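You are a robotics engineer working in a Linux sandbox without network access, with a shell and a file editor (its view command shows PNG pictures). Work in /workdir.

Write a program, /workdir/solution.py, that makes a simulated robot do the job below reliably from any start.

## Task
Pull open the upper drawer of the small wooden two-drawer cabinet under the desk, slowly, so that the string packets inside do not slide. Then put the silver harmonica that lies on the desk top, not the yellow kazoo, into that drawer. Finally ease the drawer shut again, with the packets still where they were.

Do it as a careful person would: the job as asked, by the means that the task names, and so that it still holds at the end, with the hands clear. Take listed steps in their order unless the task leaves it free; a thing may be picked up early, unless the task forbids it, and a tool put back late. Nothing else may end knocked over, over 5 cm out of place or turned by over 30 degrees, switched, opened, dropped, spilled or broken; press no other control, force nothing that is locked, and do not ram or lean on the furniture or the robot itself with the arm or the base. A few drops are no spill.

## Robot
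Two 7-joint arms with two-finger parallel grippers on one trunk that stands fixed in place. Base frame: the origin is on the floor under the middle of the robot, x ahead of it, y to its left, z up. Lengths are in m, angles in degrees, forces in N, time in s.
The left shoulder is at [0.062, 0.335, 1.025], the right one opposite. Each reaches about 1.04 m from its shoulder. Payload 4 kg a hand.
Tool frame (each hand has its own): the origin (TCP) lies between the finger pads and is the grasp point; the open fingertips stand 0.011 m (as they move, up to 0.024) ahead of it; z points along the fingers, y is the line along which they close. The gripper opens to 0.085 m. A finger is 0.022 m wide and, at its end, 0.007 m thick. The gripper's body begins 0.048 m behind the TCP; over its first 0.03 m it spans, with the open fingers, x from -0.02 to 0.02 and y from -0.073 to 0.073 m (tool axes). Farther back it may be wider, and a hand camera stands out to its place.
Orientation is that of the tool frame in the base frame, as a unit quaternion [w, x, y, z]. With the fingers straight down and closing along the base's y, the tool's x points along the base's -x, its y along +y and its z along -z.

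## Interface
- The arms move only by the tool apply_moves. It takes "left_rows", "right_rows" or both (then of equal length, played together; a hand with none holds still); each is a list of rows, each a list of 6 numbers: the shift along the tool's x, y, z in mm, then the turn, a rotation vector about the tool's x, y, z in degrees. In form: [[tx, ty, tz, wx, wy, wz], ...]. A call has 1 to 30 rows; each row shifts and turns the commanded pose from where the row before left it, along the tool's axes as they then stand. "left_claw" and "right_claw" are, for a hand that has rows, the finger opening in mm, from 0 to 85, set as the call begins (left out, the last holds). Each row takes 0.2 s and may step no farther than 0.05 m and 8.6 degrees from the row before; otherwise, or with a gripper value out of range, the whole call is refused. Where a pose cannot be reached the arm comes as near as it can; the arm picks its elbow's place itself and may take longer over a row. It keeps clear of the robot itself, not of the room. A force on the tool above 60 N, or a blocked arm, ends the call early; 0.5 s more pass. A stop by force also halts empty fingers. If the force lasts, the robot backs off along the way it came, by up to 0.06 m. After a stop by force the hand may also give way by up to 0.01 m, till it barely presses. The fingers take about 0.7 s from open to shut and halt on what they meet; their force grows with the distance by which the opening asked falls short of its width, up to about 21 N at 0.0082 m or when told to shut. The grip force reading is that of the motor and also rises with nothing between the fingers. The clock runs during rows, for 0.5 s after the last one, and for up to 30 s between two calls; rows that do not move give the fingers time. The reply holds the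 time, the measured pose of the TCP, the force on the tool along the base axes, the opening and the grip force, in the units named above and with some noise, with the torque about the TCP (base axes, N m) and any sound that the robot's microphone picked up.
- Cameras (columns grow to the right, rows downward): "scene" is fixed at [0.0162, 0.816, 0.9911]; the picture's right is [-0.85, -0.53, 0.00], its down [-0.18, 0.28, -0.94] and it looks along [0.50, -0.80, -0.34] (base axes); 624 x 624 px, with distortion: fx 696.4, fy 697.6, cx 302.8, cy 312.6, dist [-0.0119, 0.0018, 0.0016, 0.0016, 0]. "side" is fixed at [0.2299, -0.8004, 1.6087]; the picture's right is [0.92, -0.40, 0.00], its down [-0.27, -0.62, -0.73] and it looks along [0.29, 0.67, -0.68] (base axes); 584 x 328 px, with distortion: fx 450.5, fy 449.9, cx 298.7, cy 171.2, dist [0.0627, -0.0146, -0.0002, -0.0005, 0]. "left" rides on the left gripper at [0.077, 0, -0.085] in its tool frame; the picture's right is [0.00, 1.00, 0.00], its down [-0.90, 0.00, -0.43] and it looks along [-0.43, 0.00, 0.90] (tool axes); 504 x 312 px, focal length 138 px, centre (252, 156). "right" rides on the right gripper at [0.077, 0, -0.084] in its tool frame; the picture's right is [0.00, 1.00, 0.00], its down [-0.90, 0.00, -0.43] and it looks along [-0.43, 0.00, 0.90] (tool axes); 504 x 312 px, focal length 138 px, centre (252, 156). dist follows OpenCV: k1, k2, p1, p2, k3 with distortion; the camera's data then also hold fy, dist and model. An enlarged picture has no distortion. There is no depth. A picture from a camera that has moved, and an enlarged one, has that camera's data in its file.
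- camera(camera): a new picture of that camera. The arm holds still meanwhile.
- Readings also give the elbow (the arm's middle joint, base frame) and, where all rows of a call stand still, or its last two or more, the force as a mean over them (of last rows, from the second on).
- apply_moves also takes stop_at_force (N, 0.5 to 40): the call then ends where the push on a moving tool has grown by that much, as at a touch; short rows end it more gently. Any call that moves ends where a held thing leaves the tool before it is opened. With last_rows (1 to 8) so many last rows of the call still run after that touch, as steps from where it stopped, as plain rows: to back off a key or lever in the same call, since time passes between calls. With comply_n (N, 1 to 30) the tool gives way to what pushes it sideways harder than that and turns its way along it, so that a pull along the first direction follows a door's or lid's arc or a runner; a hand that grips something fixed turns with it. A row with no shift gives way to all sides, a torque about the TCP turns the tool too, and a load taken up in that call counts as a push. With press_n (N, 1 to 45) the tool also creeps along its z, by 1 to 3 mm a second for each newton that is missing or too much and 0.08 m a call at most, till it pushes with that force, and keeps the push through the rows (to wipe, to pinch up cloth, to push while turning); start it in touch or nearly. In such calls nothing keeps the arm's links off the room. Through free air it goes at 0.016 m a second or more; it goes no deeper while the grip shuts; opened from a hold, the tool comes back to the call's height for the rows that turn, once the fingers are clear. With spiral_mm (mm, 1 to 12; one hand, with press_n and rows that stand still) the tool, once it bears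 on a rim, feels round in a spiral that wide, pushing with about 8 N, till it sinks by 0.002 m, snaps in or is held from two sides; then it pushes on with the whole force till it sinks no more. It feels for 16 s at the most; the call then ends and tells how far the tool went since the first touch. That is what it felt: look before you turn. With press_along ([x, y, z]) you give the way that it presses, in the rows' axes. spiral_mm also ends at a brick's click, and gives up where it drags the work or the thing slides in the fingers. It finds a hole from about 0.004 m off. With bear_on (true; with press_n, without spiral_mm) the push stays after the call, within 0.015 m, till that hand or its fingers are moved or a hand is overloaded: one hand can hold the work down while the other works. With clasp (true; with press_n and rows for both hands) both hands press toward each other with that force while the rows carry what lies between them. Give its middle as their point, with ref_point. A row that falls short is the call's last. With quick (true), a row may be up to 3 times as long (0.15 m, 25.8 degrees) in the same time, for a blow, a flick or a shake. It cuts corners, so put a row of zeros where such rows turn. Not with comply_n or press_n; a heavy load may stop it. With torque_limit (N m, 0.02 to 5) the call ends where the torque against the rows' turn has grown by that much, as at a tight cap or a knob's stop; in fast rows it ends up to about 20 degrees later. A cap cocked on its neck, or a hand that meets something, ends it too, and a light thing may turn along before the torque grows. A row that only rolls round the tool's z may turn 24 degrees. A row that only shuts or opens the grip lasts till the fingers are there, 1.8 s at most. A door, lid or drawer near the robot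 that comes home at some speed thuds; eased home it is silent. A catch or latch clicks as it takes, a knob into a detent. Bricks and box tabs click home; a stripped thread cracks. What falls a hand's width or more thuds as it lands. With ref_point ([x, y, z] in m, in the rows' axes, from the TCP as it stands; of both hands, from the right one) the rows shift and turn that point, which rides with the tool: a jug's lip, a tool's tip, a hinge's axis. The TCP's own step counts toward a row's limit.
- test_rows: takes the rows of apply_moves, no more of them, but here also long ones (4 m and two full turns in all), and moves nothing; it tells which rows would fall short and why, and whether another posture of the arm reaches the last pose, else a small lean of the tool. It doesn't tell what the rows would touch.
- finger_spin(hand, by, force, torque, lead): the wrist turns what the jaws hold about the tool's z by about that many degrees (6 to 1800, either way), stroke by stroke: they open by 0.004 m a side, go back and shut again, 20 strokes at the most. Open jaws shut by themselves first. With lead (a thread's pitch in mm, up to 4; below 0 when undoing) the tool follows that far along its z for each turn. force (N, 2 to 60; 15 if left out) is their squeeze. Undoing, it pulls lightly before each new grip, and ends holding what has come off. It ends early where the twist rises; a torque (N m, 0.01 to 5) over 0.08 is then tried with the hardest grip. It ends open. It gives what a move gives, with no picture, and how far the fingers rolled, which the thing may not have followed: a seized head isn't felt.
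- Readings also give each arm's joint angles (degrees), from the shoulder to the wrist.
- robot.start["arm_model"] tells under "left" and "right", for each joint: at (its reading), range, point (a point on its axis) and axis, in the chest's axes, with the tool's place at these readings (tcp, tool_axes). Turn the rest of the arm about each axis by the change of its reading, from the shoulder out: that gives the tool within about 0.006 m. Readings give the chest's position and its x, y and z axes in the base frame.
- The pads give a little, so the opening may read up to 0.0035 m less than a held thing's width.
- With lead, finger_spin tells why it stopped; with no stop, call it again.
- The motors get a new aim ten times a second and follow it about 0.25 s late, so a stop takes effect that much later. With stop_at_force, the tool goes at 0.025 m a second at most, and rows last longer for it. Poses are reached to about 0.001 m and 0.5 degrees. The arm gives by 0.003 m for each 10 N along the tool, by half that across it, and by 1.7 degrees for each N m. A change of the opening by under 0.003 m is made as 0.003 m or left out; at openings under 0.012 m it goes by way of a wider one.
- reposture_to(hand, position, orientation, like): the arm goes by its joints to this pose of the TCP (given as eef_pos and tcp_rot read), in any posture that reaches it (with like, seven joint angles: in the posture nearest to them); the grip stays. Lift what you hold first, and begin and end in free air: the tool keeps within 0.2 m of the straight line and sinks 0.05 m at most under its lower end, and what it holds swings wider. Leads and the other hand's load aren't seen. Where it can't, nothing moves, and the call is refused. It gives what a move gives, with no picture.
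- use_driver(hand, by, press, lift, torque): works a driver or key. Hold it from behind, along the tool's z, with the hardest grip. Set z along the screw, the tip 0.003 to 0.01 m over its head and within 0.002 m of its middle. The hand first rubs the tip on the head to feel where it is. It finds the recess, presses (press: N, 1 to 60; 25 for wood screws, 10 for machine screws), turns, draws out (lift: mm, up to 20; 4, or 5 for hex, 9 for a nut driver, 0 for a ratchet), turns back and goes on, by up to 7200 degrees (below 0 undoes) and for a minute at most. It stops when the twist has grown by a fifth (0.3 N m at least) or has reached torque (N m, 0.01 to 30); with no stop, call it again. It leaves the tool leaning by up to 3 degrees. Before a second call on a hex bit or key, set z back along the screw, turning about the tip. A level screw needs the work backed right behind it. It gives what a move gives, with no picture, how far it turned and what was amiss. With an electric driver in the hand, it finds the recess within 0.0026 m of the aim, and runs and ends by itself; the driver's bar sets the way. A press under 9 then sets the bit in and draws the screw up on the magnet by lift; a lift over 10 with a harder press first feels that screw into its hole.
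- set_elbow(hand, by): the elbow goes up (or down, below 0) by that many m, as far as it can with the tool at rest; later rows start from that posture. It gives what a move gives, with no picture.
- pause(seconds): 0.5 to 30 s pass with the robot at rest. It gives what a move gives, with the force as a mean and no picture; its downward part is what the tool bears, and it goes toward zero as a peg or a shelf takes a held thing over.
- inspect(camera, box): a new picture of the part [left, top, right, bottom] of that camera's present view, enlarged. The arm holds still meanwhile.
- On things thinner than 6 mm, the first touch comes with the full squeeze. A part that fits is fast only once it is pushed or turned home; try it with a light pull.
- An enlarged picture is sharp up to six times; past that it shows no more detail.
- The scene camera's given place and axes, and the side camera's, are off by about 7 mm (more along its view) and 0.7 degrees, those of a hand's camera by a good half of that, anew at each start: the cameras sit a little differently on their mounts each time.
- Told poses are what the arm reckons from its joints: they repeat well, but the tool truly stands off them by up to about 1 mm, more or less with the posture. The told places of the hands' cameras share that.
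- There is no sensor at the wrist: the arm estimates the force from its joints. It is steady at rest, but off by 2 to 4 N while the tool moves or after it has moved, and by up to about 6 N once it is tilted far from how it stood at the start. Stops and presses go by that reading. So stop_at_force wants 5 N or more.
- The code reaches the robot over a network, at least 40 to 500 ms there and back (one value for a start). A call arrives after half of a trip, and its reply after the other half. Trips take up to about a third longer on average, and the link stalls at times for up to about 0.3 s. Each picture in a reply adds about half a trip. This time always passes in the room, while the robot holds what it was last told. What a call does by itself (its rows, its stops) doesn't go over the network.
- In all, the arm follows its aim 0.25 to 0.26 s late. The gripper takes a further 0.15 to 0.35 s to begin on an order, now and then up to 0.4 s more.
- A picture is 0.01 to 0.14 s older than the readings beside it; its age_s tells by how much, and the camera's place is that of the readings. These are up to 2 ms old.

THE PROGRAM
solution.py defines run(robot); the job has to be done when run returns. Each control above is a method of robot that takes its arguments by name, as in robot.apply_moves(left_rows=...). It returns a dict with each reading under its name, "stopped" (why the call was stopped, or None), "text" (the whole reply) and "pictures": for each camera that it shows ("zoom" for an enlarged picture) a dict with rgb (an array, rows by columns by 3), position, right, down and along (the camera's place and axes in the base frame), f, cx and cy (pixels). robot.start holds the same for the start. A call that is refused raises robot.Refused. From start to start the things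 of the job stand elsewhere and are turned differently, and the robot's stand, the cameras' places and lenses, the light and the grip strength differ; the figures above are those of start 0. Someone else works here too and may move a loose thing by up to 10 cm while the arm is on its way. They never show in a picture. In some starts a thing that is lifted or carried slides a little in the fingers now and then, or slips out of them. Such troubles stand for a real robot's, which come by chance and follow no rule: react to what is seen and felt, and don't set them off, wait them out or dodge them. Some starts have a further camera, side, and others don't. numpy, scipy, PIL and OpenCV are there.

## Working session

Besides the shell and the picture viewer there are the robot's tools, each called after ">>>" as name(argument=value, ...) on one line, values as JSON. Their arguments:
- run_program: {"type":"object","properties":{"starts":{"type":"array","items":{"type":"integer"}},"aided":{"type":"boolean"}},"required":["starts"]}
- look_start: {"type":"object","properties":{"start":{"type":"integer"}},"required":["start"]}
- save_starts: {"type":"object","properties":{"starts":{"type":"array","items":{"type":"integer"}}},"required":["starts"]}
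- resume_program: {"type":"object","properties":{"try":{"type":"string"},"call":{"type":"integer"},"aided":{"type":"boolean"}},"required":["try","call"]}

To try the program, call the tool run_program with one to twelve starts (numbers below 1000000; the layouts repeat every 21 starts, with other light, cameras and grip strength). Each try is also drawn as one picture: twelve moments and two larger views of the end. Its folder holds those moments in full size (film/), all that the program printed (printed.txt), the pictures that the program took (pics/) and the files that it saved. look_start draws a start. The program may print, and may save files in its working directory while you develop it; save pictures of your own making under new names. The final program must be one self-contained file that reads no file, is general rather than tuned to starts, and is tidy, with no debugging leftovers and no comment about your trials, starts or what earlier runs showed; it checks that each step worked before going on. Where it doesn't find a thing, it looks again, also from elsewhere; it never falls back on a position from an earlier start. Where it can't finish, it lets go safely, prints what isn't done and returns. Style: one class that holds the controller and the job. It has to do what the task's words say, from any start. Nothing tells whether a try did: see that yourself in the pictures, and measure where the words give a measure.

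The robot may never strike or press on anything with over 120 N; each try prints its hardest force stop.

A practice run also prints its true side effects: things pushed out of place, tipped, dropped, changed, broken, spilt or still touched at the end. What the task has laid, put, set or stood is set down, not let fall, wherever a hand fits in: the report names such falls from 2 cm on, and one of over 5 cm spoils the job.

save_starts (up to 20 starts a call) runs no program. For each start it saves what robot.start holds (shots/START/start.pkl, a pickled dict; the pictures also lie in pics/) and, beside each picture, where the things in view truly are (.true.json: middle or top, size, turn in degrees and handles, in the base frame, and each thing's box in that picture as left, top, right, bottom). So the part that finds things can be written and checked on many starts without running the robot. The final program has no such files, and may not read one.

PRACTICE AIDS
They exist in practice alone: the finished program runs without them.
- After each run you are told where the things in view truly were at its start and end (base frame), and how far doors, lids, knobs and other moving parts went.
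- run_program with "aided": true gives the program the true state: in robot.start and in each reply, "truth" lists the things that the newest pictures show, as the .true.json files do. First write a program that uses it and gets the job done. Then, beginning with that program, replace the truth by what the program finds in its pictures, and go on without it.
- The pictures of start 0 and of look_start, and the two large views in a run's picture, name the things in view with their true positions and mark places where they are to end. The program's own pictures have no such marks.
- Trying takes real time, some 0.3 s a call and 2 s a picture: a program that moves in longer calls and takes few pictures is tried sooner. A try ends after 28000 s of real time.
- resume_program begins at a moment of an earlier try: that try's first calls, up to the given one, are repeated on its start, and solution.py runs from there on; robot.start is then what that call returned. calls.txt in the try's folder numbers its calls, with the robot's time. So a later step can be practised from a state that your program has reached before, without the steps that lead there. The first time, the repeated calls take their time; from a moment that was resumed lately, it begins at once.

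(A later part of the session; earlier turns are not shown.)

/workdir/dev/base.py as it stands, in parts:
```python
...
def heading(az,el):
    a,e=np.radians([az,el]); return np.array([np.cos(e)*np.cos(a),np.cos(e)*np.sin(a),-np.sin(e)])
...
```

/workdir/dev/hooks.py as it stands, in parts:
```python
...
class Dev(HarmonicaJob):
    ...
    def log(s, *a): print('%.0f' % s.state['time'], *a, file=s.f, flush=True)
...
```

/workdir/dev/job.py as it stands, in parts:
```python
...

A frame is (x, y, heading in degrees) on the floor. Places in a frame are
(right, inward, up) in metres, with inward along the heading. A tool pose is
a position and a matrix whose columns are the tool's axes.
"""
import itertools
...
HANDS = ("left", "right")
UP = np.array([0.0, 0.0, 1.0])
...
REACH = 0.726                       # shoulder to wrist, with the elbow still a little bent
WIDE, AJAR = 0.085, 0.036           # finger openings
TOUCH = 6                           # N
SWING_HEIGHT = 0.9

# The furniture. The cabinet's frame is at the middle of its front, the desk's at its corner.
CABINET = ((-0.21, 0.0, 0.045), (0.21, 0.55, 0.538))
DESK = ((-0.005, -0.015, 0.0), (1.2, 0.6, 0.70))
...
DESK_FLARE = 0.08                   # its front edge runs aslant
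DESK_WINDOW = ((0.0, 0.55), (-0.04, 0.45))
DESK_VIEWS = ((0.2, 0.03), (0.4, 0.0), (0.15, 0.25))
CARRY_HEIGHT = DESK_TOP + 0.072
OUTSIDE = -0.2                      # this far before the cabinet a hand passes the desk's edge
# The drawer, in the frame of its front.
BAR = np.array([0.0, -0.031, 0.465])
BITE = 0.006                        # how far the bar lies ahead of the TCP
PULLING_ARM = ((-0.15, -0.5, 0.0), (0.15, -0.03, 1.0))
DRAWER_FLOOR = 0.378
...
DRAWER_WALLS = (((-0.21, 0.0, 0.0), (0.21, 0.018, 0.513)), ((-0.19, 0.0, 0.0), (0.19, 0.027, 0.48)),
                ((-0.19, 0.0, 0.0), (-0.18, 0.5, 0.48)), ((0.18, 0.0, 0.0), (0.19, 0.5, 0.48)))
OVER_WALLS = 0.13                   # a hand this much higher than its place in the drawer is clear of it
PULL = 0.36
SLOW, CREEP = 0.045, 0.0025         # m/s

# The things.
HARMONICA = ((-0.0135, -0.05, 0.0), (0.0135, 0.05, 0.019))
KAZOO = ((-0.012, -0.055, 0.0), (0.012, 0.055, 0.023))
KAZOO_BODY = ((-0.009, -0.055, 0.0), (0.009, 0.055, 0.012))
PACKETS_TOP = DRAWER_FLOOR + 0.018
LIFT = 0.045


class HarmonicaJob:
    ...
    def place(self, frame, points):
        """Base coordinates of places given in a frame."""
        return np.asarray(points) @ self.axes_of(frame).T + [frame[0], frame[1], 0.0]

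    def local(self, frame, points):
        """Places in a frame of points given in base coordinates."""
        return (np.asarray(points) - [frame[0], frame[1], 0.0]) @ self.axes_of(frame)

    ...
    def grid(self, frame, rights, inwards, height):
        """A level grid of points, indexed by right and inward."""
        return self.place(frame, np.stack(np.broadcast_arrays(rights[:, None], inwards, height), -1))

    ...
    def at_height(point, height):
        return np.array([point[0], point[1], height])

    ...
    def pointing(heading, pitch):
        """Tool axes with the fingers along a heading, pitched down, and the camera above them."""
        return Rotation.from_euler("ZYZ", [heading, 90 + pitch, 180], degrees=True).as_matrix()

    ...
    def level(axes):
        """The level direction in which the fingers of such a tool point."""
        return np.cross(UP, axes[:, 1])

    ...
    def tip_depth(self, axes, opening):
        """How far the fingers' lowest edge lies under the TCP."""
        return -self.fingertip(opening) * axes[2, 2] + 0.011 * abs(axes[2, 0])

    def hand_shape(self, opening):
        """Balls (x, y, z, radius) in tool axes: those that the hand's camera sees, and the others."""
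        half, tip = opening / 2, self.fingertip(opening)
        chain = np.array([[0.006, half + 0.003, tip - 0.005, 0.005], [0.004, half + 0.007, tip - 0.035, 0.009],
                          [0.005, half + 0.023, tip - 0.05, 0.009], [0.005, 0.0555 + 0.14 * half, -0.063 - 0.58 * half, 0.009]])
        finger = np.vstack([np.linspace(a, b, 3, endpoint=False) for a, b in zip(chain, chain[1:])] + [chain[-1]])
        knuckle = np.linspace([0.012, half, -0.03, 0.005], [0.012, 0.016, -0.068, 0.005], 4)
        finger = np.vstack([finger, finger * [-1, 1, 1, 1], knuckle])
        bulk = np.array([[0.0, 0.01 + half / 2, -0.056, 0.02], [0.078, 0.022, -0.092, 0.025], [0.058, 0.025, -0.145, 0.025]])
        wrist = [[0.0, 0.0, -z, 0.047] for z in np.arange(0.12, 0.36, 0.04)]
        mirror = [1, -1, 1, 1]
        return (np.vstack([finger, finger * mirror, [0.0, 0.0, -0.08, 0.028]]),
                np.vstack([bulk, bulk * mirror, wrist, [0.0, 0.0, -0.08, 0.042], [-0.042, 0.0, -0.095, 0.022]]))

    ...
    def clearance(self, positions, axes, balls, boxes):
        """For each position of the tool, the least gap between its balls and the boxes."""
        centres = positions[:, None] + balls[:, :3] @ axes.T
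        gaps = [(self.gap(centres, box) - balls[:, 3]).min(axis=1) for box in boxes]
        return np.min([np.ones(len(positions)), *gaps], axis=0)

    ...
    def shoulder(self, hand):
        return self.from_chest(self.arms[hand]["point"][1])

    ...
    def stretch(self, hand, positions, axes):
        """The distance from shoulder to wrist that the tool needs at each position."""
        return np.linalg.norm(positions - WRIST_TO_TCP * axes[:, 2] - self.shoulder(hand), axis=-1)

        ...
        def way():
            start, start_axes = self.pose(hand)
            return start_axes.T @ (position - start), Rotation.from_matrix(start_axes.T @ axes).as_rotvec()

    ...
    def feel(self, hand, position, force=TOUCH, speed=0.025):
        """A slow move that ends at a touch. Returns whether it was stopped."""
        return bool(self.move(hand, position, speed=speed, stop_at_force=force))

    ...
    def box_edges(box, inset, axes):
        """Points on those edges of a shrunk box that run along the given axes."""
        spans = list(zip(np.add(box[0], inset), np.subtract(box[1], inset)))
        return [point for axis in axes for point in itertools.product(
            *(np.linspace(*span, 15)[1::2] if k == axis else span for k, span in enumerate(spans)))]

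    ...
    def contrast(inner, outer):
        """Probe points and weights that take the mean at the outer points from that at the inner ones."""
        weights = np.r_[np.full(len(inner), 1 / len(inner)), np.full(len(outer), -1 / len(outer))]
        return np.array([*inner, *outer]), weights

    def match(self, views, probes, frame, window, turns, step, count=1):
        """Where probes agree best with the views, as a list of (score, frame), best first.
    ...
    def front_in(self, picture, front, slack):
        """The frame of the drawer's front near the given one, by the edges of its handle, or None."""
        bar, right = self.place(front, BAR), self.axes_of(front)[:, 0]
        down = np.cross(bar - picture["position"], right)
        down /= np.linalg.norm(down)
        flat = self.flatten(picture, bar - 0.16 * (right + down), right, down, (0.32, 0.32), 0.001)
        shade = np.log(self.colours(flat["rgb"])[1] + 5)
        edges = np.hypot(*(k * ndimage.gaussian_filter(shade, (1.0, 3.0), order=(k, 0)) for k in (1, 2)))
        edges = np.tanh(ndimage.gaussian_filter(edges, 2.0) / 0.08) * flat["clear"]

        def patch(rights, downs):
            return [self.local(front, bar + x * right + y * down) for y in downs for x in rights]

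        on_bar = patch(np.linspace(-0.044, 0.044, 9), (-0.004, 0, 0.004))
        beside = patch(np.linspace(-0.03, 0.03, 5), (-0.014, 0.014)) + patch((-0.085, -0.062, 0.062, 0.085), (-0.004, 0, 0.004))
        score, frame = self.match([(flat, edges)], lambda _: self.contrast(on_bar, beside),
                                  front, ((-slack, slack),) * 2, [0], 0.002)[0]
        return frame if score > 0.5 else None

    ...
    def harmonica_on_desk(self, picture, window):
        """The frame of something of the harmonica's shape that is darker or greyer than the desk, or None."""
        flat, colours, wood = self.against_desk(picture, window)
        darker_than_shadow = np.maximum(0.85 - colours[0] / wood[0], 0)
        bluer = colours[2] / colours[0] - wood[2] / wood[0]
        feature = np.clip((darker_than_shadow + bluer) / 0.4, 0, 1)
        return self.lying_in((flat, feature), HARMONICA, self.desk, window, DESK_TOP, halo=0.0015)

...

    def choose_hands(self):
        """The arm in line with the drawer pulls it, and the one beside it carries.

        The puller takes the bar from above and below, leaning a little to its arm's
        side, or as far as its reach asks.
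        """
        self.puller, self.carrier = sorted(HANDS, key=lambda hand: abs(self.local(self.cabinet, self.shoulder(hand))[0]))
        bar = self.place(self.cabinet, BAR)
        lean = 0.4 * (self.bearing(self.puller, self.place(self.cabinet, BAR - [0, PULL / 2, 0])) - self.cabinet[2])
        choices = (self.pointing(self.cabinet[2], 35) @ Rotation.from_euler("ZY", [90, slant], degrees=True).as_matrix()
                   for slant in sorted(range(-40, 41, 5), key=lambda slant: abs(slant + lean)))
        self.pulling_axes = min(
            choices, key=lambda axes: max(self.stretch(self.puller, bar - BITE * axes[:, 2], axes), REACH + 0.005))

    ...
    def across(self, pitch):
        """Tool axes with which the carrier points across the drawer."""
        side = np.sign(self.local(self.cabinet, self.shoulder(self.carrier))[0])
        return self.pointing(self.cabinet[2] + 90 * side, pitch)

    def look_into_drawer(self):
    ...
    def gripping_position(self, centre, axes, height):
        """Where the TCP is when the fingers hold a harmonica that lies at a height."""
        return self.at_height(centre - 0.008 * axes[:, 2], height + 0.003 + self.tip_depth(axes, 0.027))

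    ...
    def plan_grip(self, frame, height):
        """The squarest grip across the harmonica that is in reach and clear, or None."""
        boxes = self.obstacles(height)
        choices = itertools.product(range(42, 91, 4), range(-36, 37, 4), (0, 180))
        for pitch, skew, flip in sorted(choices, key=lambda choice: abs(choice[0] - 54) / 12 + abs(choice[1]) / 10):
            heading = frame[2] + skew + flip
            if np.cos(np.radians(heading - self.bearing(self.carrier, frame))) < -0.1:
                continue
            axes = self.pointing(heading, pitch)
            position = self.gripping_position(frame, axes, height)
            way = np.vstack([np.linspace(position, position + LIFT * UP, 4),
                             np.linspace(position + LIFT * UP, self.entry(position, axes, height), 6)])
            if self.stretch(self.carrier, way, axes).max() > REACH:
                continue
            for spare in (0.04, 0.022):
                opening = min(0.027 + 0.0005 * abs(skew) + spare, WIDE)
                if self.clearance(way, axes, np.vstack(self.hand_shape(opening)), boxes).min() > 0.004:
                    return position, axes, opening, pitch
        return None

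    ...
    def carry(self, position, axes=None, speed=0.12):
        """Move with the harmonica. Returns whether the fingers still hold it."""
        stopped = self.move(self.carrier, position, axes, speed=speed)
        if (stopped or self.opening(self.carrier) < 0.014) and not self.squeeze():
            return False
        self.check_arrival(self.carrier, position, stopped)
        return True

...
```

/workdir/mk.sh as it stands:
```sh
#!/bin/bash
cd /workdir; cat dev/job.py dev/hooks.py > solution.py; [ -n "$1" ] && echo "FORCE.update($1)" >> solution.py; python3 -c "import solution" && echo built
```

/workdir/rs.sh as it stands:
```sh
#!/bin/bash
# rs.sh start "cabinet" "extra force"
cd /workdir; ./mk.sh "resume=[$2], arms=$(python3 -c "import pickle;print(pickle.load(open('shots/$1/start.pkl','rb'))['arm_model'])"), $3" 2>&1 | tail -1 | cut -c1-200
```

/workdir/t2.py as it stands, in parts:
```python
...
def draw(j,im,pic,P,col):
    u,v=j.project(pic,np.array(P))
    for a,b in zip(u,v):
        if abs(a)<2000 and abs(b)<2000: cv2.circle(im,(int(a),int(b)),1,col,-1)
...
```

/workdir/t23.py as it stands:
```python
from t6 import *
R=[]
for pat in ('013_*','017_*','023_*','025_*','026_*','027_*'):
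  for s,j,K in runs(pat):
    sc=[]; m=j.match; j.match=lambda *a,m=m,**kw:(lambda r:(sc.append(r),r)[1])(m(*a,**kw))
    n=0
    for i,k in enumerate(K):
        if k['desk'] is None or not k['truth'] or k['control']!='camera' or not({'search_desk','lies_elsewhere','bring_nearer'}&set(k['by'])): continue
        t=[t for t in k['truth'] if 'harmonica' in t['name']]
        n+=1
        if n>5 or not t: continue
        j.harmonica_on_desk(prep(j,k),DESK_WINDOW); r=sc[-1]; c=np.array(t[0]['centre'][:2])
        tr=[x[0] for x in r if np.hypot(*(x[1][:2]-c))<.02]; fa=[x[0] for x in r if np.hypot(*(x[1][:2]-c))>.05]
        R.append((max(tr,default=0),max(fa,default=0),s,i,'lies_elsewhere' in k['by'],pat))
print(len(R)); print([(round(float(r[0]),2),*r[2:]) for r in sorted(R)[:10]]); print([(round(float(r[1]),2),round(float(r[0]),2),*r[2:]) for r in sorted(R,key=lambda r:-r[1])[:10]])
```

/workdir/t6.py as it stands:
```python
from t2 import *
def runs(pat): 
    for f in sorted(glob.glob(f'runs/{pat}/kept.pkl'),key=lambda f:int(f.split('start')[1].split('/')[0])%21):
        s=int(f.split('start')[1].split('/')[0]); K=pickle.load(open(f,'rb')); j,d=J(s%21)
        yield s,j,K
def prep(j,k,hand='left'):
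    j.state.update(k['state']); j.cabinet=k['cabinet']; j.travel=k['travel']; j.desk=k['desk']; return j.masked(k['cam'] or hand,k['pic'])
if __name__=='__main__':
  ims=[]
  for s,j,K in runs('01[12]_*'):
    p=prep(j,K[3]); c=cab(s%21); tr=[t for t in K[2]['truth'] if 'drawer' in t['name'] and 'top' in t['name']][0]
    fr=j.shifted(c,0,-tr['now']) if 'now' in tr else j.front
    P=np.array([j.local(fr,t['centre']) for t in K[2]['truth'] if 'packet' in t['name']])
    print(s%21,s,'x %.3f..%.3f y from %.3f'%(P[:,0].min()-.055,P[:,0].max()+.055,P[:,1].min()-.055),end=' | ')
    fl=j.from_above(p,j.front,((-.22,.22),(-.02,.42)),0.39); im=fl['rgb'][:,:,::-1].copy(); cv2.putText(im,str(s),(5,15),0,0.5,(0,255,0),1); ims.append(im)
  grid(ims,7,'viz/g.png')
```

```bash
cd /workdir; cat >> t23.py <<'E'
print([(round(float(r[0]),2),*r[2:]) for r in sorted(R) if r[0]>0][:8])
ims=[]
for r in sorted(R,key=lambda r:-r[1])[:7:2]:
    for s,j,K in runs(r[5][:-1]+f'start{r[2]}'):
        sc=[]; m=j.match; j.match=lambda *a,m=m,**kw:(lambda r:(sc.append(r),r)[1])(m(*a,**kw))
        p=prep(j,K[r[3]]); j.harmonica_on_desk(p,DESK_WINDOW); im=p['rgb'][:,:,::-1].copy()
        draw(j,im,p,j.place(sc[-1][1][1],j.box_edges(np.add(HARMONICA,.7*UP),0,(0,1))),(0,255,0)); ims.append(im); print(j.local(j.desk,sc[-1][1][1]*[1,1,0]).round(2))
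grid(ims,2,'viz/g.png',0.9)
E
python3 t23.py | tail -5
```

```text
[(0.28, 14, 9, True, '023_*'), (0.29, 14, 10, True, '023_*'), (0.4, 15, 5, False, '017_*'), (0.42, 42, 5, False, '023_*'), (0.43, 0, 5, False, '013_*'), (0.44, 0, 5, False, '026_*'), (0.48, 1, 5, False, '013_*'), (0.52, 14, 5, False, '023_*')]
[0.06 0.05 0.  ]
[0.3  0.14 0.  ]
[0.25 0.16 0.  ]
[0.16 0.1  0.  ]
```

View /workdir/viz/g.png

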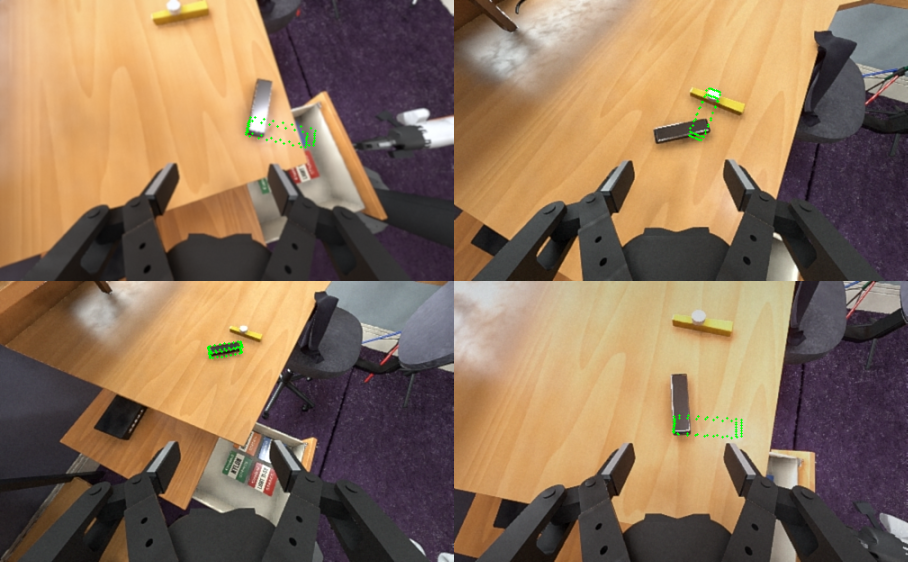

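```bash
cd /workdir; for s in 4 13 3; do grep -h "packets" runs/023_start$s/log.txt | cut -c1-150;  sed -n '12,17p' runs/023_start$s/calls.txt | tr '\n' ';'; echo; done; ./rs.sh 4 "$(grep -h packets runs/023_start4/log.txt | sed -E 's/.*cabinet \[ *//; s/ *\]//; s/ +/,/g')" "drop=2, share=0.5"
```

```text
65  packets [array([-0.14 ,  0.208,  0.104,  0.5  ])] travel 0.3599621447243241 cabinet [ 0.762  0.226 45.011]
12 41.7 s apply_moves;13 46.5 s apply_moves;14 51.4 s apply_moves;15 56.2 s apply_moves;16 60.2 s reposture_to;17 62.2 s apply_moves;
67  packets [array([-0.136,  0.233,  0.108,  0.5  ])] travel 0.3606671236527581 cabinet [ 0.761  0.227 45.011]
12 42.4 s apply_moves;13 47.3 s apply_moves;14 52.2 s apply_moves;15 57.0 s apply_moves;16 61.1 s reposture_to;17 63.1 s apply_moves;
66  packets [array([-0.14 ,  0.164,  0.106,  0.5  ])] travel 0.35840720997637515 cabinet [ 0.655  0.192 45.034]
12 41.9 s apply_moves;13 46.7 s apply_moves;14 51.5 s apply_moves;15 56.9 s apply_moves;16 60.6 s reposture_to;17 62.6 s apply_moves;
built
```

>>> resume_program(try="023_start4", call=15, aided=true)

```text
start 4: the program ran to its end; ended at 177 s after 56 calls; force stops 0; side effects: none; picture: runs/028_start4/film.png
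truly, at the start (base frame, m): top pedestal drawer middle [0.892, 0.357, 0.411], slid to 0.0 (shut 0.0, open 0.38); harmonica middle [0.863, 0.07, 0.709], turned 178.0 degrees
truly, at the end (base frame, m): top pedestal drawer middle [0.892, 0.357, 0.411], slid to 0.0 (shut 0.0, open 0.38); harmonica middle [0.878, 0.318, 0.387], turned 135.0 degrees; string packet middle [0.891, 0.468, 0.393], turned -45.0 degrees; string packet middle [0.983, 0.376, 0.393], turned -43.0 degrees; string packet middle [0.983, 0.56, 0.393], turned -47.0 degrees; string packet middle [1.075, 0.468, 0.393], turned -47.0 degrees; drawer lock thumb turn middle [0.89, 0.101, 0.495], turned to -0.0 degrees (shut 0.0, open 90.0)
truly, parts that move: top pedestal drawer slides from 0 (shut) to 380 (open) mm: 0 at the start, 0 to 360.9 on the way, 0 at the end; drawer lock thumb turn turns from 0 (shut) to 90 (open) degrees: -0 at the start, -0 to -0 on the way, -0 at the end; bottom pedestal drawer slides from 0 (shut) to 380 (open) mm: 0 at the start, 0 to 0 on the way, 0 at the end
The harmonica lies in the drawer and the drawer is shut.
t=177 ['slip@0.77']
```

```bash
cd /workdir; cat > lg2.sh <<'E'
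#!/bin/bash
grep -vE "kazoo|look_" /workdir/runs/$1*/log.txt | sed -E 's/ q .* e [-0-9 ]+/ /; s/see harmonica_(on|in)_//; s/ tilt 0//; s/the force on the tool changed by as much//' | cut -c1-100
E
chmod +x lg2.sh; ./lg2.sh 028 | sed -n '/FORCED/,$p' | head -20;  ./rs.sh 4 0.762,0.226,45.011 "drop=4, share=0.7"
```

```text
82 FORCED DROP
84 L lift  at 125 -36 774 miss 2 F 1 -3 0 w27 
86 L lift fingers at 125 -36 773 miss 0 F 1 -3 0 w40 
88 L lift fingers at 126 -36 773 miss 0 F 0 -2 1 w0 
90 L lift  at 77 -30 771 miss 1 F 3 -2 1 w0 
92 L lift fingers at 77 -29 772 miss 0 F 3 -2 1 w0 
94 L withdraw  at 17 -65 790 miss 0 F 2 -1 0 w85 
94  desk pic 9 [0.8, 0.28, 0.28] [116. -22.] err [-7.  4.] -1 true [124. -20. 709.] -180
94  desk pic 10 [0.79, 0.3, 0.28] [115. -22.] err [-9.  5.] 0 true [124. -20. 709.] -180
94  plan ('pitch', 54, 'open', 0.067, 'skew', 0)
97 L transfer  at 63 -75 788 miss 1 F 2 -1 0 w85 
97  desk pic 11 [0.87, 0.32, 0.3] [119. -21.] err [-5.  3.] 1 true [124. -20. 709.] -180
97  desk pic 12 [0.87, 0.31, 0.24] [119. -22.] err [-6.  2.] -0 true [124. -20. 709.] -180
97  plan ('pitch', 54, 'open', 0.067, 'skew', 0)
100 L grip  at 115 -25 772 miss 1 F -2 -1 0 w67 
100  desk pic 13 [0.89, 0.3, 0.29] [121. -21.] err [-4.  2.] 1 true [124. -20. 709.] -180
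104 L grip  at 116 -26 728 miss 1 F 1 -1 2 w67 
104  desk pic 14 [0.8, 0.29, 0.29] [122. -19.] err [-1.  2.] 0 true [124. -20. 709.] -180
107 L grip fingers at 116 -26 728 miss 0 F 1 -1 2 w27 
110 L lift  at 116 -26 774 miss 1 F 1 0 -2 w27 
built
```

>>> resume_program(try="023_start4", call=15, aided=true)

```text
start 4: the program ran to its end; ended at 233 s after 68 calls; force stops 0; side effects: harmonica was dropped, not set down; harmonica was let fall 20 cm into its place; picture: runs/029_start4/film.png
truly, at the start (base frame, m): top pedestal drawer middle [0.892, 0.357, 0.411], slid to 0.0 (shut 0.0, open 0.38); harmonica middle [0.863, 0.07, 0.709], turned 178.0 degrees
truly, at the end (base frame, m): top pedestal drawer middle [0.892, 0.357, 0.411], slid to 0.0 (shut 0.0, open 0.38); harmonica middle [0.881, 0.316, 0.387], turned 135.0 degrees; string packet middle [0.891, 0.468, 0.393], turned -45.0 degrees; string packet middle [0.983, 0.376, 0.393], turned -43.0 degrees; string packet middle [0.983, 0.56, 0.393], turned -47.0 degrees; string packet middle [1.075, 0.468, 0.393], turned -47.0 degrees; drawer lock thumb turn middle [0.89, 0.101, 0.495], turned to -0.0 degrees (shut 0.0, open 90.0)
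truly, parts that move: top pedestal drawer slides from 0 (shut) to 380 (open) mm: 0 at the start, 0 to 361.4 on the way, 0 at the end; drawer lock thumb turn turns from 0 (shut) to 90 (open) degrees: -0 at the start, -0 to -0 on the way, -0 at the end; bottom pedestal drawer slides from 0 (shut) to 380 (open) mm: 0 at the start, 0 to 0 on the way, 0 at the end
The harmonica lies in the drawer and the drawer is shut.
t=233 ['slip@0.54', 'nogrip']
```

```bash
cd /workdir; ./lg2.sh 029 | sed -n '/FORCED/,$p' | head -40
```

```text
89 FORCED DROP
92 L lay_down  at -2 -210 607 miss 1 F 2 -2 1 w27 
94   SOUND heard: thud
94 L lay_down fingers at -2 -210 607 miss 0 F 2 -2 1 w40 
97 L lay_down fingers at -2 -210 607 miss 0 F 2 -1 1 w0 
98 L lay_down  at -2 -210 535 miss 1 F 2 -1 3 w0 
100 L lay_down fingers at -2 -210 535 miss 0 F 2 -1 3 w0 
103 L withdraw  at -2 -210 581 miss 1 F -1 -1 0 w0 
106 L withdraw  at -1 -212 771 miss 1 F 1 0 -1 w0 
108  drawer pic 10 [0.6, 0.26, 0.22] [   3. -207.] err [-2.  7.] -0 true [  10. -211.  387.] 134
108  plan ('pitch', 54, 'open', 0.067, 'skew', 0)
110 L transfer  at -1 -207 771 miss 1 F 0 -2 0 w85 
115 L grip  at -1 -207 536 miss 0 F 2 -1 1 w67 
125 L grip  at -1 -208 406 miss 1 F 2 -1 2 w67 
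128 L grip fingers at -1 -208 406 miss 0 F 2 -1 2 w0 
130 L grip fingers at -1 -208 406 miss 0 F 2 -2 2 w68 
133 L withdraw  at -2 -207 451 miss 1 F 2 -2 -1 w68 
137 L withdraw  at -3 -208 772 miss 1 F 1 -1 -2 w68 
139  drawer pic 12 [0.72, 0.24, 0.21] [ -22. -273.] err [ 0. 10.] -0 true [ -15. -281.  387.] 135
139  plan ('pitch', 50, 'open', 0.055, 'skew', -12)
142 L transfer  at -27 -273 772 miss 1 F 0 -1 0 w85 
146 L grip  at -27 -272 536 miss 1 F 1 0 0 w55 
156 L grip  at -26 -272 406 miss 1 F 2 -2 2 w55 
159 L grip fingers at -26 -272 406 miss 0 F 0 -2 1 w27 
161 L lift  at -26 -273 451 miss 0 F 0 -2 -2 w27 
166 L lift  at -26 -273 772 miss 1 F 2 -2 -2 w27 
169 L lay_down  at 6 -212 772 miss 1 F -1 -3 0 w27 
173 L lay_down  at 5 -214 536 miss 1 F 1 -2 0 w27 
183 L lay_down  at 7 -213 406 miss 6 F 2 -3 0 w27 STOP 
185 L lay_down fingers at 7 -213 406 miss 0 F 1 -3 0 w27 
187 L lay_down fingers at 6 -213 406 miss 0 F 1 -2 0 w36 
190 L withdraw  at 7 -213 450 miss 1 F 1 -1 -2 w36 
194 L withdraw  at 8 -214 773 miss 2 F 0 -2 -3 w36 
196  drawer pic 14 [0.58, 0.29, 0.23] [  13. -206.] err [ 1. 10.] -3 true [  20. -214.  387.] 135
199 L park  at -121 -200 900 miss 1 F 2 -2 -1 w85 
203 L park swung at -257 -103 950 miss 1 F 1 -2 1 w85 
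218 R slide_drawer  at 1 -46 470 miss 1 F -2 -4 1 w10 
224   SOUND heard: thud
226 R release_handle fingers at 1 -36 469 miss 0 F -1 0 -2 w36 
229 R release_handle  at -3 -72 495 miss 1 F -3 0 -2 w36 
```

```bash
cd /workdir; ls runs | cut -d_ -f1 | uniq -c | tr '\n' ' '; echo; for b in 014 015 016 018 019 020 021; do for d in runs/${b}_*; do echo "== $d"; ls $d | tr '\n' ' ' | cut -c1-100; echo; head -c 700 $d/printed.txt; break; done; done 2>/dev/null | cut -c1-200 | head -70
```

```text
      1 003       1 004       1 005       3 008       3 009       1 010      10 011       9 012       6 013       1 014       1 015       1 016       6 017       1 018       1 019       1 020       1 021       8 022      12 023       2 024       2 025       3 026       1 027       1 028       1 029 
== runs/014_start9
calls.txt film film.png printed.txt solution.py 

s 4.7 F-5.1  []
s 9.0 F-2.6  []
s 13.6 F-3.7  []
s 18.1 F-3.1  []
step 21.3 F-3.5  []
step 24.7 F-2.7  []
step 25.9 F-3.9  ['heard: thud']
step 26.0 F-12.3  []
step 26.0 F-17.0  []
step 26.0 F-24.3  []
out 26.0 F-1.0  []
v2 26.2 F0.1 stop []
out 17.7 F8.8  []
v4 26.3 F0.8 stop []
out 16.3 F6.5  []
v6 26.5 F2.1 stop []
out 16.3 F6.2  []
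v10 26.5 F-3.7 stop ['heard: thud']
out 16.0 F5.5  []
v20 26.7 F-1.7 stop ['heard: thud']
== runs/015_start9
calls.txt film film.png printed.txt solution.py 

2 ['0.4 F-1', '-0.0 F-2', '-0.9 F-1', '-0.2 F-3', '-0.8 F-3']
3 ['1.1 F-6', '1.6 F-3', '1.2 F-5', '-0.1 F-3', '0.8 F-4']
4 ['1.4 F-1', '0.6 F-4', '0.1 F-4', '1.3 F-0', '-0.1 F-4']
6 ['1.4 F-3', '1.3 F-3', '1.1 F-3', '1.4 F-4', '1.2 F-5']
== runs/016_start9
calls.txt film film.png pics printed.txt solution.py 

start cmd 0.0 at -26.0 z 0.0 true -26.1 F [-6. -2.  0.] w 9.5 False 
out cmd -4.0 at -26.0 z 0.0 true -26.0 F [-2.  3. -2.] w 9.5 False 
near cmd 19.0 at -10.8 z 0.1 true -10.8 F [-4. -0.  0.] w 9.5 False 
v2 cmd 12.0 at 0.2 z -0.2 true 0.0 F [-5. -1.  1.] w 9.5 False 
out cmd -30.2 at -25.8 z -0.3 true -25.9 F [ 4.  5. -2.] w 9.5 False 
near cmd 18.8 at -11.2 z -0.3 true -11.3 F [-3. -2.  1.] w 9.5 False 
v3 cmd 18.0 at 0.5 z -0.5 true -0.0 F [-2.  1. -1.] w 9.5 True 
out cmd -30.5 at -27.3 z -0.3 true -27.5 F [5. 5. 1.] w 9.5 False 
near cmd 20.3 at -11.4 z -0.4 true -11.9 F [-4. -2.  4.] w 9.5 False 
v4 cmd 24.0 at 0.6 z -0.6 true -0.1 F [0. 1. 0.] w 9.5 True 
open cmd 0.0 at 0.7 z -1.0 t== runs/018_start15
calls.txt film film.png printed.txt solution.py 

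1 -2.6>0.8 F-13 THUD | -2.7>1.0 F-4 s | -3.4>1.8 F-9 THUD | -3.6>2.4 F-8 | -4.5>2.4 F-5 | -4.9>1.4 F-7 | -5.3>2.1 F-5
1.6 -5.9>4.9 F-7 | -5.3>5.7 F-7 | -5.5>5.5 F-5 | -5.6>4.6 F-7 | -5.8>5.0 F-7 | -6.0>4.6 F-4 | -5.6>5.3 F-6
2.4 -7.7>7.0 F-7 | -8.2>7.0 F-7 | -7.8>6.7 F-6 | -8.3>6.1 F-7 | -8.1>6.5 F-6 | -7.7>6.3 F-6 | -7.7>7.3 F-6
3.8 -9.2>9.6 F-11 | -9.7>9.6 F-9 | -9.7>9.7 F-13 | -9.2>9.5 F-11 | -9.9>9.7 F-12 | -9.5>9.7 F-11 | -10.2>9.6 F-9
6 -9.3>9.4 F-4 s | -9.1>9.8 F-2 s | -9.9>9.4 F-3 s | -8.0>9.6 F-4 s THUD | -9.5>9.6 F-3 s | -9.3>9.4 F-3 s | -10.4>9.7 F-3 s THUD
== runs/019_start15
calls.txt film film.png pics printed.txt solution.py 

start at -11.4 z 0.0 true -11.7 F-5 g31   | 
out at -36.4 z 0.1 true -36.7 F5 g31   | in at -18.3 z 0.0 true -18.8 F-6 g31   | near at -2.4 z 0.2 true -3.0 F-4 g31   | v1.0 at 0.9 z -0.1 true 0.0 F-13 g30  THUD | 
out at -33.9 z -0.1 true -34.8 F4 g31   | in at -16.9 z -0.3 true -17.8 F-5 g31   | near at -3.4 z -0.3 true -4.3 F-6 g31   | v1.0 at 1.5 z -0.7 true 0.0 F-13 g31   | 
out at -34.6 z -0.6 true -36.2 F4 g31   | in at -17.3 z -0.4 true -18.7 F-5 g30   | near at -3.8 z -0.6 true -5.4 F-6 g31   | v1.0 at 1.9 z -1.0 true 0.0 F-10 g31   | 
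out at -35.0 z -1.0 true -36.9 F4 g31   | in at -17.1 z -1.2 true -19.3 F-6 g31   | near at -4.6 z -1.1 true -6.7 F-7 g31   | v1.6 at 2.7 z -1.5 true == runs/020_start15
calls.txt film film.png printed.txt solution.py 

v1 . T . . . . . .
v2 . . . . . . T .
v3 . . . . . T . .
v5 . . . . . T . .
v8 . . T . . T T .
v2s . T . T . . . .
v3c T . . . . T . .
21.071580000000015
== runs/021_start15
```

```bash
cd /workdir; cat runs/021_start15/printed.txt | cut -c1-220 | head -30; sed -n '/^def run/,$p' runs/021_start15/solution.py | tail -32 | cut -c1-200; sed -n '/^def run/,$p' runs/020_start15/solution.py | tail -22 | cut -c1-200
```

```text
open3.8 .15 .15 .15 .14 .15 .9 .15 .14
hold3.8 .0 .-1 .-1 .-0 .1 .0 T2 .-0
holdfar .-1 .-2 T-2 .-1 .-0 .-0 .0 .-1
open2 .8 .8 .14 .8 .11 .15 T9 T15
hold2 .0 .-1 .-1 T0 .0 T1 .1 .-0
def run(robot):
    st=robot.start; w,x,y,z=st['right_tcp_rot']; R=Rotation.from_quat([x,y,z,w]).as_matrix(); inw=np.array([.7071,.7071,0]); d=R.T@inw; p0=np.array(st['right_eef_pos']); rng=np.random.default_rng(0)
    def mv(steps,**k):
        o=robot.apply_moves(right_rows=[[*(d*m).tolist(),0,0,0] for m in steps],**k)
        return (np.array(o['right_eef_pos'])-p0)@inw*1e3,bool(o['stopped']),'thud' in o['text']
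    home=12; at=0; res={}
    for rep in range(8):
      for name,v,gap,op,far in (('open3.8',3.8,11,36,45),('hold3.8',3.8,11,0,45),('holdfar',3.8,11,0,200),('open2',2,4,36,45),('hold2',2,5,0,45)):
        n=6 if far<50 else 24
        at=mv([(home-far-at)/n]*n)[0]; at=mv([(home-14-at)/n]*n)[0]; at,_,t=mv([(home-gap-rng.uniform(0,.5)-at)/8]*8)
        if op: mv([0]*6,right_claw=op)
        at,s,th=mv([v*.2]*30,stop_at_force=12); t2=False
        if not s: at,_,t2=mv([.4]*30,stop_at_force=10)
        res.setdefault(name,[]).append(('early' if t else 'T' if th else 'late' if t2 else '.')+'%.0f'%(at-home))
        mv([0]*6,right_claw=36); at=mv([(home-at-2)/4]*4)[0]; at=mv([0]*6,right_claw=0)[0]
    for k,v in res.items(): print(k,*v)
    robot.apply_moves(right_rows=[[0]*6],right_claw=36)
def run(robot):
    st=robot.start; w,x,y,z=st['right_tcp_rot']; R=Rotation.from_quat([x,y,z,w]).as_matrix(); inw=np.array([.7071,.7071,0]); d=R.T@inw; p0=np.array(st['right_eef_pos']); rng=np.random.default_rng(0)
    def mv(steps,**k):
        o=robot.apply_moves(right_rows=[[*(d*m).tolist(),0,0,0] for m in steps],**k)
        return (np.array(o['right_eef_pos'])-p0)@inw*1e3,bool(o['stopped']),'thud' in o['text']
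    home=11.5; at=0; res={}
    for rep in range(8):
      for name,v,gap,kw in (('v1',1,2.5,{}),('v2',2,6,{}),('v3',3,10,{}),('v5',5,12,{}),('v8',8,15,{}),('v2s',2,6,dict(stop_at_force=8)),('v3c',3,10,dict(comply_n=8))):
        t=0; at=mv([(home-45-at)/6]*6)[0]; at=mv([(home-14-at)/6]*6)[0]; at,_,t=mv([(home-gap-rng.uniform(0,.5)-at)/8]*8); a0=at-home
        n=min(30,int((gap+3)/v/.2)); at,s,th=mv([v*.2]*n,**kw)
        a2,_,t2=mv([.4]*20,stop_at_force=8); home=at=a2
        res.setdefault(name,[]).append('early' if t else 'T' if th else 'late' if t2 else '.')
    for k,v in res.items(): print(k,*v)
    print(home)
    robot.apply_moves(right_rows=[[0]*6],right_claw=36)
```

```bash
cd /workdir; awk 'length>120{print FNR": "$0}' dev/job.py; python3 -m pyflakes dev/job.py 2>&1 | head; python3 - <<'E'
import re
s=open('/workdir/dev/job.py').read()
for n in set(re.findall(r'def (\w+)',s))|set(re.findall(r'\b[A-Z][A-Z_]{2,}\b',s))|set(re.findall(r'self\.(\w+)',s)):
    if len(re.findall(r'\b'+n+r'\b',s))<2: print('once',n)
E
```

```text
136:                           [0.005, half + 0.023, tip - 0.05, 0.009], [0.005, 0.0555 + 0.14 * half, -0.063 - 0.58 * half, 0.009]])
140:         bulk = np.array([[0.0, 0.01 + half / 2, -0.056, 0.02], [0.078, 0.022, -0.092, 0.025], [0.058, 0.025, -0.145, 0.025]])
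409:         beside = patch(np.linspace(-0.03, 0.03, 5), (-0.014, 0.014)) + patch((-0.085, -0.062, 0.062, 0.085), (-0.004, 0, 0.004))
475:         change = np.maximum(now - ndimage.maximum_filter(before, (1, 5, 5)), ndimage.minimum_filter(before, (1, 5, 5)) - now)
538:         self.puller, self.carrier = sorted(HANDS, key=lambda hand: abs(self.local(self.cabinet, self.shoulder(hand))[0]))
724:         boxes = [(self.desk, *DESK), (self.cabinet, *CABINET), *((self.front, *box) for box in (*DRAWER_WALLS, PULLING_ARM))]
765:         held = np.outer(np.linspace(-0.032, 0.048, 5), self.level(across)) - (self.tip_depth(across, 0.027) - 0.011) * UP
775:             room = np.minimum(self.clearance(positions, axes, balls, boxes), REACH - self.stretch(self.carrier, positions, axes))
788:         middle = self.local(self.front, self.place(self.cabinet, [0.0, OUTSIDE + 0.02, 0.0]) + 0.02 * self.level(across))
927:             if not (self.carry(self.at_height(position, CARRY_HEIGHT), axes) and self.carry(position + OVER_WALLS * UP)):
python3.13: No module named pyflakes
once BORDER_REPLICATE
once INTER_LINEAR
once INTER_NEAREST
once ZYZ
once __init__
once MORPH_OPEN
```

```bash
cd /workdir; cp dev/job.py dev/job_before_tidy.py; python3 - <<'E'
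s=open('dev/job.py').read()
def rep(a,b,n=1):
    global s
    assert s.count(a)>=1,(a,s.count(a))
    if n: assert s.count(a)==n,(a,s.count(a))
    s=s.replace(a,b)
rep('''A frame is (x, y, heading in degrees) on the floor. Places in a frame are
(right, inward, up) in metres, with inward along the heading. A tool pose is
a position and a matrix whose columns are the tool's axes.
''','''One hand works the drawer and keeps hold of its handle; the other looks about
and carries the harmonica. Things are found with the hands' cameras, by matching
their known shapes, and the last millimetres are gone by feel.

A frame is (x, y, heading in degrees) on the floor. Places in a frame are
(right, inward, up) in metres, with inward along the heading, and a box is a
low and a high corner. A tool pose is a position and a matrix whose columns
are the tool's axes.
''')
rep('''SWING_HEIGHT = 0.9
''','''SWING_HEIGHT = 0.9                  # where an arm has room to change its posture
''')
rep('''DESK_WINDOW = ((0.0, 0.55), (-0.04, 0.45))
DESK_VIEWS = ((0.2, 0.03), (0.4, 0.0), (0.15, 0.25))
''','''DESK_WINDOW = ((0.0, 0.55), (-0.04, 0.45))              # the part of it that the arms reach
DESK_VIEWS = ((0.2, 0.03), (0.4, 0.0), (0.15, 0.25))    # where to aim the camera, from the cabinet
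''')
rep('''BAR = np.array([0.0, -0.031, 0.465])
''','''BAR = np.array([0.0, -0.031, 0.465])    # the middle of the handle
''')
rep('''BITE = 0.006                        # how''','''BITE = 0.006                            # how''')
rep('''OVER_WALLS = 0.13                   # a hand this much higher than its place in the drawer is clear of it
PULL = 0.36
SLOW, CREEP = 0.045, 0.0025         # m/s
''','''OVER_WALLS = 0.13                       # a hand this much higher than its place in the drawer is clear of it
PULL = 0.36                             # a little short of the runners' end
SLOW, CREEP = 0.045, 0.0025             # m/s
''')
rep('''HARMONICA = ((-0.0135, -0.05, 0.0), (0.0135, 0.05, 0.019))
KAZOO = ((-0.012, -0.055, 0.0), (0.012, 0.055, 0.023))
KAZOO_BODY = ((-0.009, -0.055, 0.0), (0.009, 0.055, 0.012))
PACKETS_TOP = DRAWER_FLOOR + 0.018
LIFT = 0.045
''','''HARMONICA = ((-0.0135, -0.05, 0.0), (0.0135, 0.05, 0.019))
HARMONICA_WIDTH = 2 * HARMONICA[1][0]
KAZOO = ((-0.012, -0.055, 0.0), (0.012, 0.055, 0.023))          # with its cap
KAZOO_BODY = ((-0.009, -0.055, 0.0), (0.009, 0.055, 0.012))     # the yellow part
PACKETS_TOP = DRAWER_FLOOR + 0.018
LIFT = 0.045                                                    # takes the fingers clear of them
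''')
rep('''        chain = np.array([[0.006, half + 0.003, tip - 0.005, 0.005], [0.004, half + 0.007, tip - 0.035, 0.009],
                          [0.005, half + 0.023, tip - 0.05, 0.009], [0.005, 0.0555 + 0.14 * half, -0.063 - 0.58 * half, 0.009]])
''','''        chain = np.array([[0.006, half + 0.003, tip - 0.005, 0.005],
                          [0.004, half + 0.007, tip - 0.035, 0.009],
                          [0.005, half + 0.023, tip - 0.05, 0.009],
                          [0.005, 0.0555 + 0.14 * half, -0.063 - 0.58 * half, 0.009]])
''')
rep('''        bulk = np.array([[0.0, 0.01 + half / 2, -0.056, 0.02], [0.078, 0.022, -0.092, 0.025], [0.058, 0.025, -0.145, 0.025]])
''','''        bulk = np.array([[0.0, 0.01 + half / 2, -0.056, 0.02],
                         [0.078, 0.022, -0.092, 0.025],
                         [0.058, 0.025, -0.145, 0.025]])
''')
rep('''        on_bar = patch(np.linspace(-0.044, 0.044, 9), (-0.004, 0, 0.004))
        beside = patch(np.linspace(-0.03, 0.03, 5), (-0.014, 0.014)) + patch((-0.085, -0.062, 0.062, 0.085), (-0.004, 0, 0.004))
        score, frame = self.match([(flat, edges)], lambda _: self.contrast(on_bar, beside),
''','''        on_bar = patch(np.linspace(-0.044, 0.044, 9), (-0.004, 0, 0.004))
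        beside = patch(np.linspace(-0.03, 0.03, 5), (-0.014, 0.014))
        beyond = patch((-0.085, -0.062, 0.062, 0.085), (-0.004, 0, 0.004))
        score, frame = self.match([(flat, edges)], lambda _: self.contrast(on_bar, beside + beyond),
''')
rep('''        change = np.maximum(now - ndimage.maximum_filter(before, (1, 5, 5)), ndimage.minimum_filter(before, (1, 5, 5)) - now)
''','''        change = np.maximum(now - ndimage.maximum_filter(before, (1, 5, 5)),
                            ndimage.minimum_filter(before, (1, 5, 5)) - now)
''')
rep('''        self.puller, self.carrier = sorted(HANDS, key=lambda hand: abs(self.local(self.cabinet, self.shoulder(hand))[0]))
''','''        self.puller, self.carrier = sorted(HANDS, key=lambda hand: abs(self.side_of(hand)))
''')
rep('''    def choose_hands(self):''','''    def side_of(self, hand):
        """How far a shoulder stands to the right of the drawer's way."""
        return self.local(self.cabinet, self.shoulder(hand))[0]

    def choose_hands(self):''')
rep('''        side = np.sign(self.local(self.cabinet, self.shoulder(self.carrier))[0])
        return self.pointing(self.cabinet[2] + 90 * side, pitch)
''','''        return self.pointing(self.cabinet[2] + 90 * np.sign(self.side_of(self.carrier)), pitch)
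''')
rep('''        boxes = [(self.desk, *DESK), (self.cabinet, *CABINET), *((self.front, *box) for box in (*DRAWER_WALLS, PULLING_ARM))]
''','''        boxes = [(self.desk, *DESK), (self.cabinet, *CABINET)]
        boxes += [(self.front, *box) for box in (*DRAWER_WALLS, PULLING_ARM)]
''')
rep('''        held = np.outer(np.linspace(-0.032, 0.048, 5), self.level(across)) - (self.tip_depth(across, 0.027) - 0.011) * UP
        balls = np.vstack([*self.hand_shape(AJAR), np.c_[held @ across, np.full(len(held), 0.0135)]])
''','''        held = np.outer(np.linspace(-0.032, 0.048, 5), self.level(across))
        held -= (self.tip_depth(across, HARMONICA_WIDTH) - 0.011) * UP
        balls = np.vstack([*self.hand_shape(AJAR), np.c_[held @ across, np.full(len(held), HARMONICA_WIDTH / 2)]])
''')
rep('''            room = np.minimum(self.clearance(positions, axes, balls, boxes), REACH - self.stretch(self.carrier, positions, axes))
''','''            room = np.minimum(self.clearance(positions, axes, balls, boxes),
                              REACH - self.stretch(self.carrier, positions, axes))
''')
rep('''        middle = self.local(self.front, self.place(self.cabinet, [0.0, OUTSIDE + 0.02, 0.0]) + 0.02 * self.level(across))
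        places = [(best.x, 0.0)] if -best.fun > 0.003 else []
        places.append(((*middle[:2], 0.0), PACKETS_TOP - DRAWER_FLOOR))
''','''        middle = self.place(self.cabinet, [0.0, OUTSIDE + 0.02, 0.0]) + 0.02 * self.level(across)
        places = [(best.x, 0.0)] if -best.fun > 0.003 else []
        places.append(((*self.local(self.front, middle)[:2], 0.0), PACKETS_TOP - DRAWER_FLOOR))
''')
rep('''            if not (self.carry(self.at_height(position, CARRY_HEIGHT), axes) and self.carry(position + OVER_WALLS * UP)):
''','''            above = self.at_height(position, CARRY_HEIGHT)
            if not (self.carry(above, axes) and self.carry(position + OVER_WALLS * UP)):
''')
rep("self.tip_depth(axes, 0.027))","self.tip_depth(axes, HARMONICA_WIDTH))")
rep("min(0.027 + 0.0005 * abs(skew) + spare, WIDE)","min(HARMONICA_WIDTH + 0.0005 * abs(skew) + spare, WIDE)")
rep('''        """The squarest grip across the harmonica that is in reach and clear, or None."""''','''        """The squarest grip across the harmonica that is in reach and clear (pose, opening, pitch), or None."""''')
open('dev/job.py','w').write(s)
E
awk 'length>120{print FNR": "$0}' dev/job.py; sed -n '1,80p' dev/job.py; sed -n '/def transfer/,/def put_harm/p' dev/job.py
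```

```text
"""Open the cabinet's upper drawer, lay the harmonica in it and ease it shut.

One hand works the drawer and keeps hold of its handle; the other looks about
and carries the harmonica. Things are found with the hands' cameras, by matching
their known shapes, and the last millimetres are gone by feel.

A frame is (x, y, heading in degrees) on the floor. Places in a frame are
(right, inward, up) in metres, with inward along the heading, and a box is a
low and a high corner. A tool pose is a position and a matrix whose columns
are the tool's axes.
"""
import itertools

import cv2
import numpy as np
from scipy import ndimage, optimize
from scipy.spatial.transform import Rotation

HANDS = ("left", "right")
UP = np.array([0.0, 0.0, 1.0])
BASE = np.zeros(3)
PIXEL = 0.002                       # of a view from above

# The robot.
ROW_TIME = 0.2
WRIST_TO_TCP = 0.3095
REACH = 0.726                       # shoulder to wrist, with the elbow still a little bent
WIDE, AJAR = 0.085, 0.036           # finger openings
TOUCH = 6                           # N
SWING_HEIGHT = 0.9                  # where an arm has room to change its posture

# The furniture. The cabinet's frame is at the middle of its front, the desk's at its corner.
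CABINET = ((-0.21, 0.0, 0.045), (0.21, 0.55, 0.538))
DESK = ((-0.005, -0.015, 0.0), (1.2, 0.6, 0.70))
DESK_TOP = DESK[1][2]
DESK_FLARE = 0.08                   # its front edge runs aslant
DESK_WINDOW = ((0.0, 0.55), (-0.04, 0.45))              # the part of it that the arms reach
DESK_VIEWS = ((0.2, 0.03), (0.4, 0.0), (0.15, 0.25))    # where to aim the camera, from the cabinet
CARRY_HEIGHT = DESK_TOP + 0.072
OUTSIDE = -0.2                      # this far before the cabinet a hand passes the desk's edge

# The drawer, in the frame of its front.
BAR = np.array([0.0, -0.031, 0.465])    # the middle of the handle
BITE = 0.006                            # how far the bar lies ahead of the TCP
PULLING_ARM = ((-0.15, -0.5, 0.0), (0.15, -0.03, 1.0))
DRAWER_FLOOR = 0.378
DRAWER_INSIDE = ((-0.18, 0.18), (0.027, 0.5))
DRAWER_WALLS = (((-0.21, 0.0, 0.0), (0.21, 0.018, 0.513)), ((-0.19, 0.0, 0.0), (0.19, 0.027, 0.48)),
                ((-0.19, 0.0, 0.0), (-0.18, 0.5, 0.48)), ((0.18, 0.0, 0.0), (0.19, 0.5, 0.48)))
OVER_WALLS = 0.13                       # a hand this much higher than its place in the drawer is clear of it
PULL = 0.36                             # a little short of the runners' end
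SLOW, CREEP = 0.045, 0.0025             # m/s

# The things.
HARMONICA = ((-0.0135, -0.05, 0.0), (0.0135, 0.05, 0.019))
HARMONICA_WIDTH = 2 * HARMONICA[1][0]
KAZOO = ((-0.012, -0.055, 0.0), (0.012, 0.055, 0.023))          # with its cap
KAZOO_BODY = ((-0.009, -0.055, 0.0), (0.009, 0.055, 0.012))     # the yellow part
PACKETS_TOP = DRAWER_FLOOR + 0.018
LIFT = 0.045                                                    # takes the fingers clear of them


class HarmonicaJob:
    """The controller, the vision and the steps of the job."""

    def __init__(self, robot):
        self.robot = robot
        self.state = dict(robot.start)
        self.arms = robot.start["arm_model"]
        self.cabinet = self.desk = self.kazoo = None    # frames
        self.doubted = None                             # the frame at which a grip was last called off
        self.travel = 0.0                               # how far the drawer stands open
        self.puller = self.carrier = None               # the hands for the drawer and the harmonica
        self.pulling_axes = self.shut_position = None   # the puller's pose on the shut drawer
        self.on_handle = self.holding = False
        self.drawer_view = None                         # the open drawer before the harmonica goes in
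        self.packets = []                               # boxes
        self.pictures = []                              # those that show the desk's corner
        self.flaws = set()

    def transfer(self):
        """Bring the harmonica into the drawer, starting afresh wherever it is moved to or slips."""
        hand = self.carrier
        found, sighted = self.search_desk(), None
        for _ in range(40):
            if found is None:
                raise RuntimeError("the harmonica was not found")
            frame, height = found
            plan = self.plan_grip(frame, height)
            if plan is None:
                if height != DESK_TOP:
                    self.flaws.add("the harmonica slipped into the drawer, where the fingers cannot set it down anew")
                    return
                self.bring_nearer(frame)
                found, sighted = self.search_desk() or self.search_drawer(), None
                continue
            position, axes, opening, pitch = plan
            entry = self.entry(position, axes, height)
            if height == DESK_TOP and not self.near(frame, sighted, 0.02):
                self.fly(hand, entry, axes, opening=WIDE)
                found, sighted = self.search_desk(), frame
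                continue
            if np.linalg.norm(entry - self.pose(hand)[0]) > 0.03:
                self.fly(hand, entry, axes)
            laid = self.grip(frame, position, axes, opening) and self.lift() and self.lay_down(self.plan_rest(pitch))
            in_drawer = self.pose(hand)[0][2] < DESK_TOP
            self.withdraw(hand)
            if in_drawer:
                found = self.search_drawer() or self.search_desk()
            else:
                found = self.search_desk() or self.search_drawer()
            sighted = None
            if laid and found is None:
                self.flaws.add("the harmonica was felt to rest in the drawer, but is not seen there")
            if laid and (found is None or found[1] != DESK_TOP):
                return
        raise RuntimeError("the harmonica could not be held")

    def put_harmonica_in(self):
```

```bash
cd /workdir; sed -i 's/their known shapes, and the last millimetres are gone by feel\./their known shapes; the last millimetres of each approach are covered by feel./' dev/job.py; cp dev/job.py solution.py; python3 -c "import solution"; md5sum solution.py
```

```text
489510ca34ba8aaa41385891457d8ab0  solution.py
```

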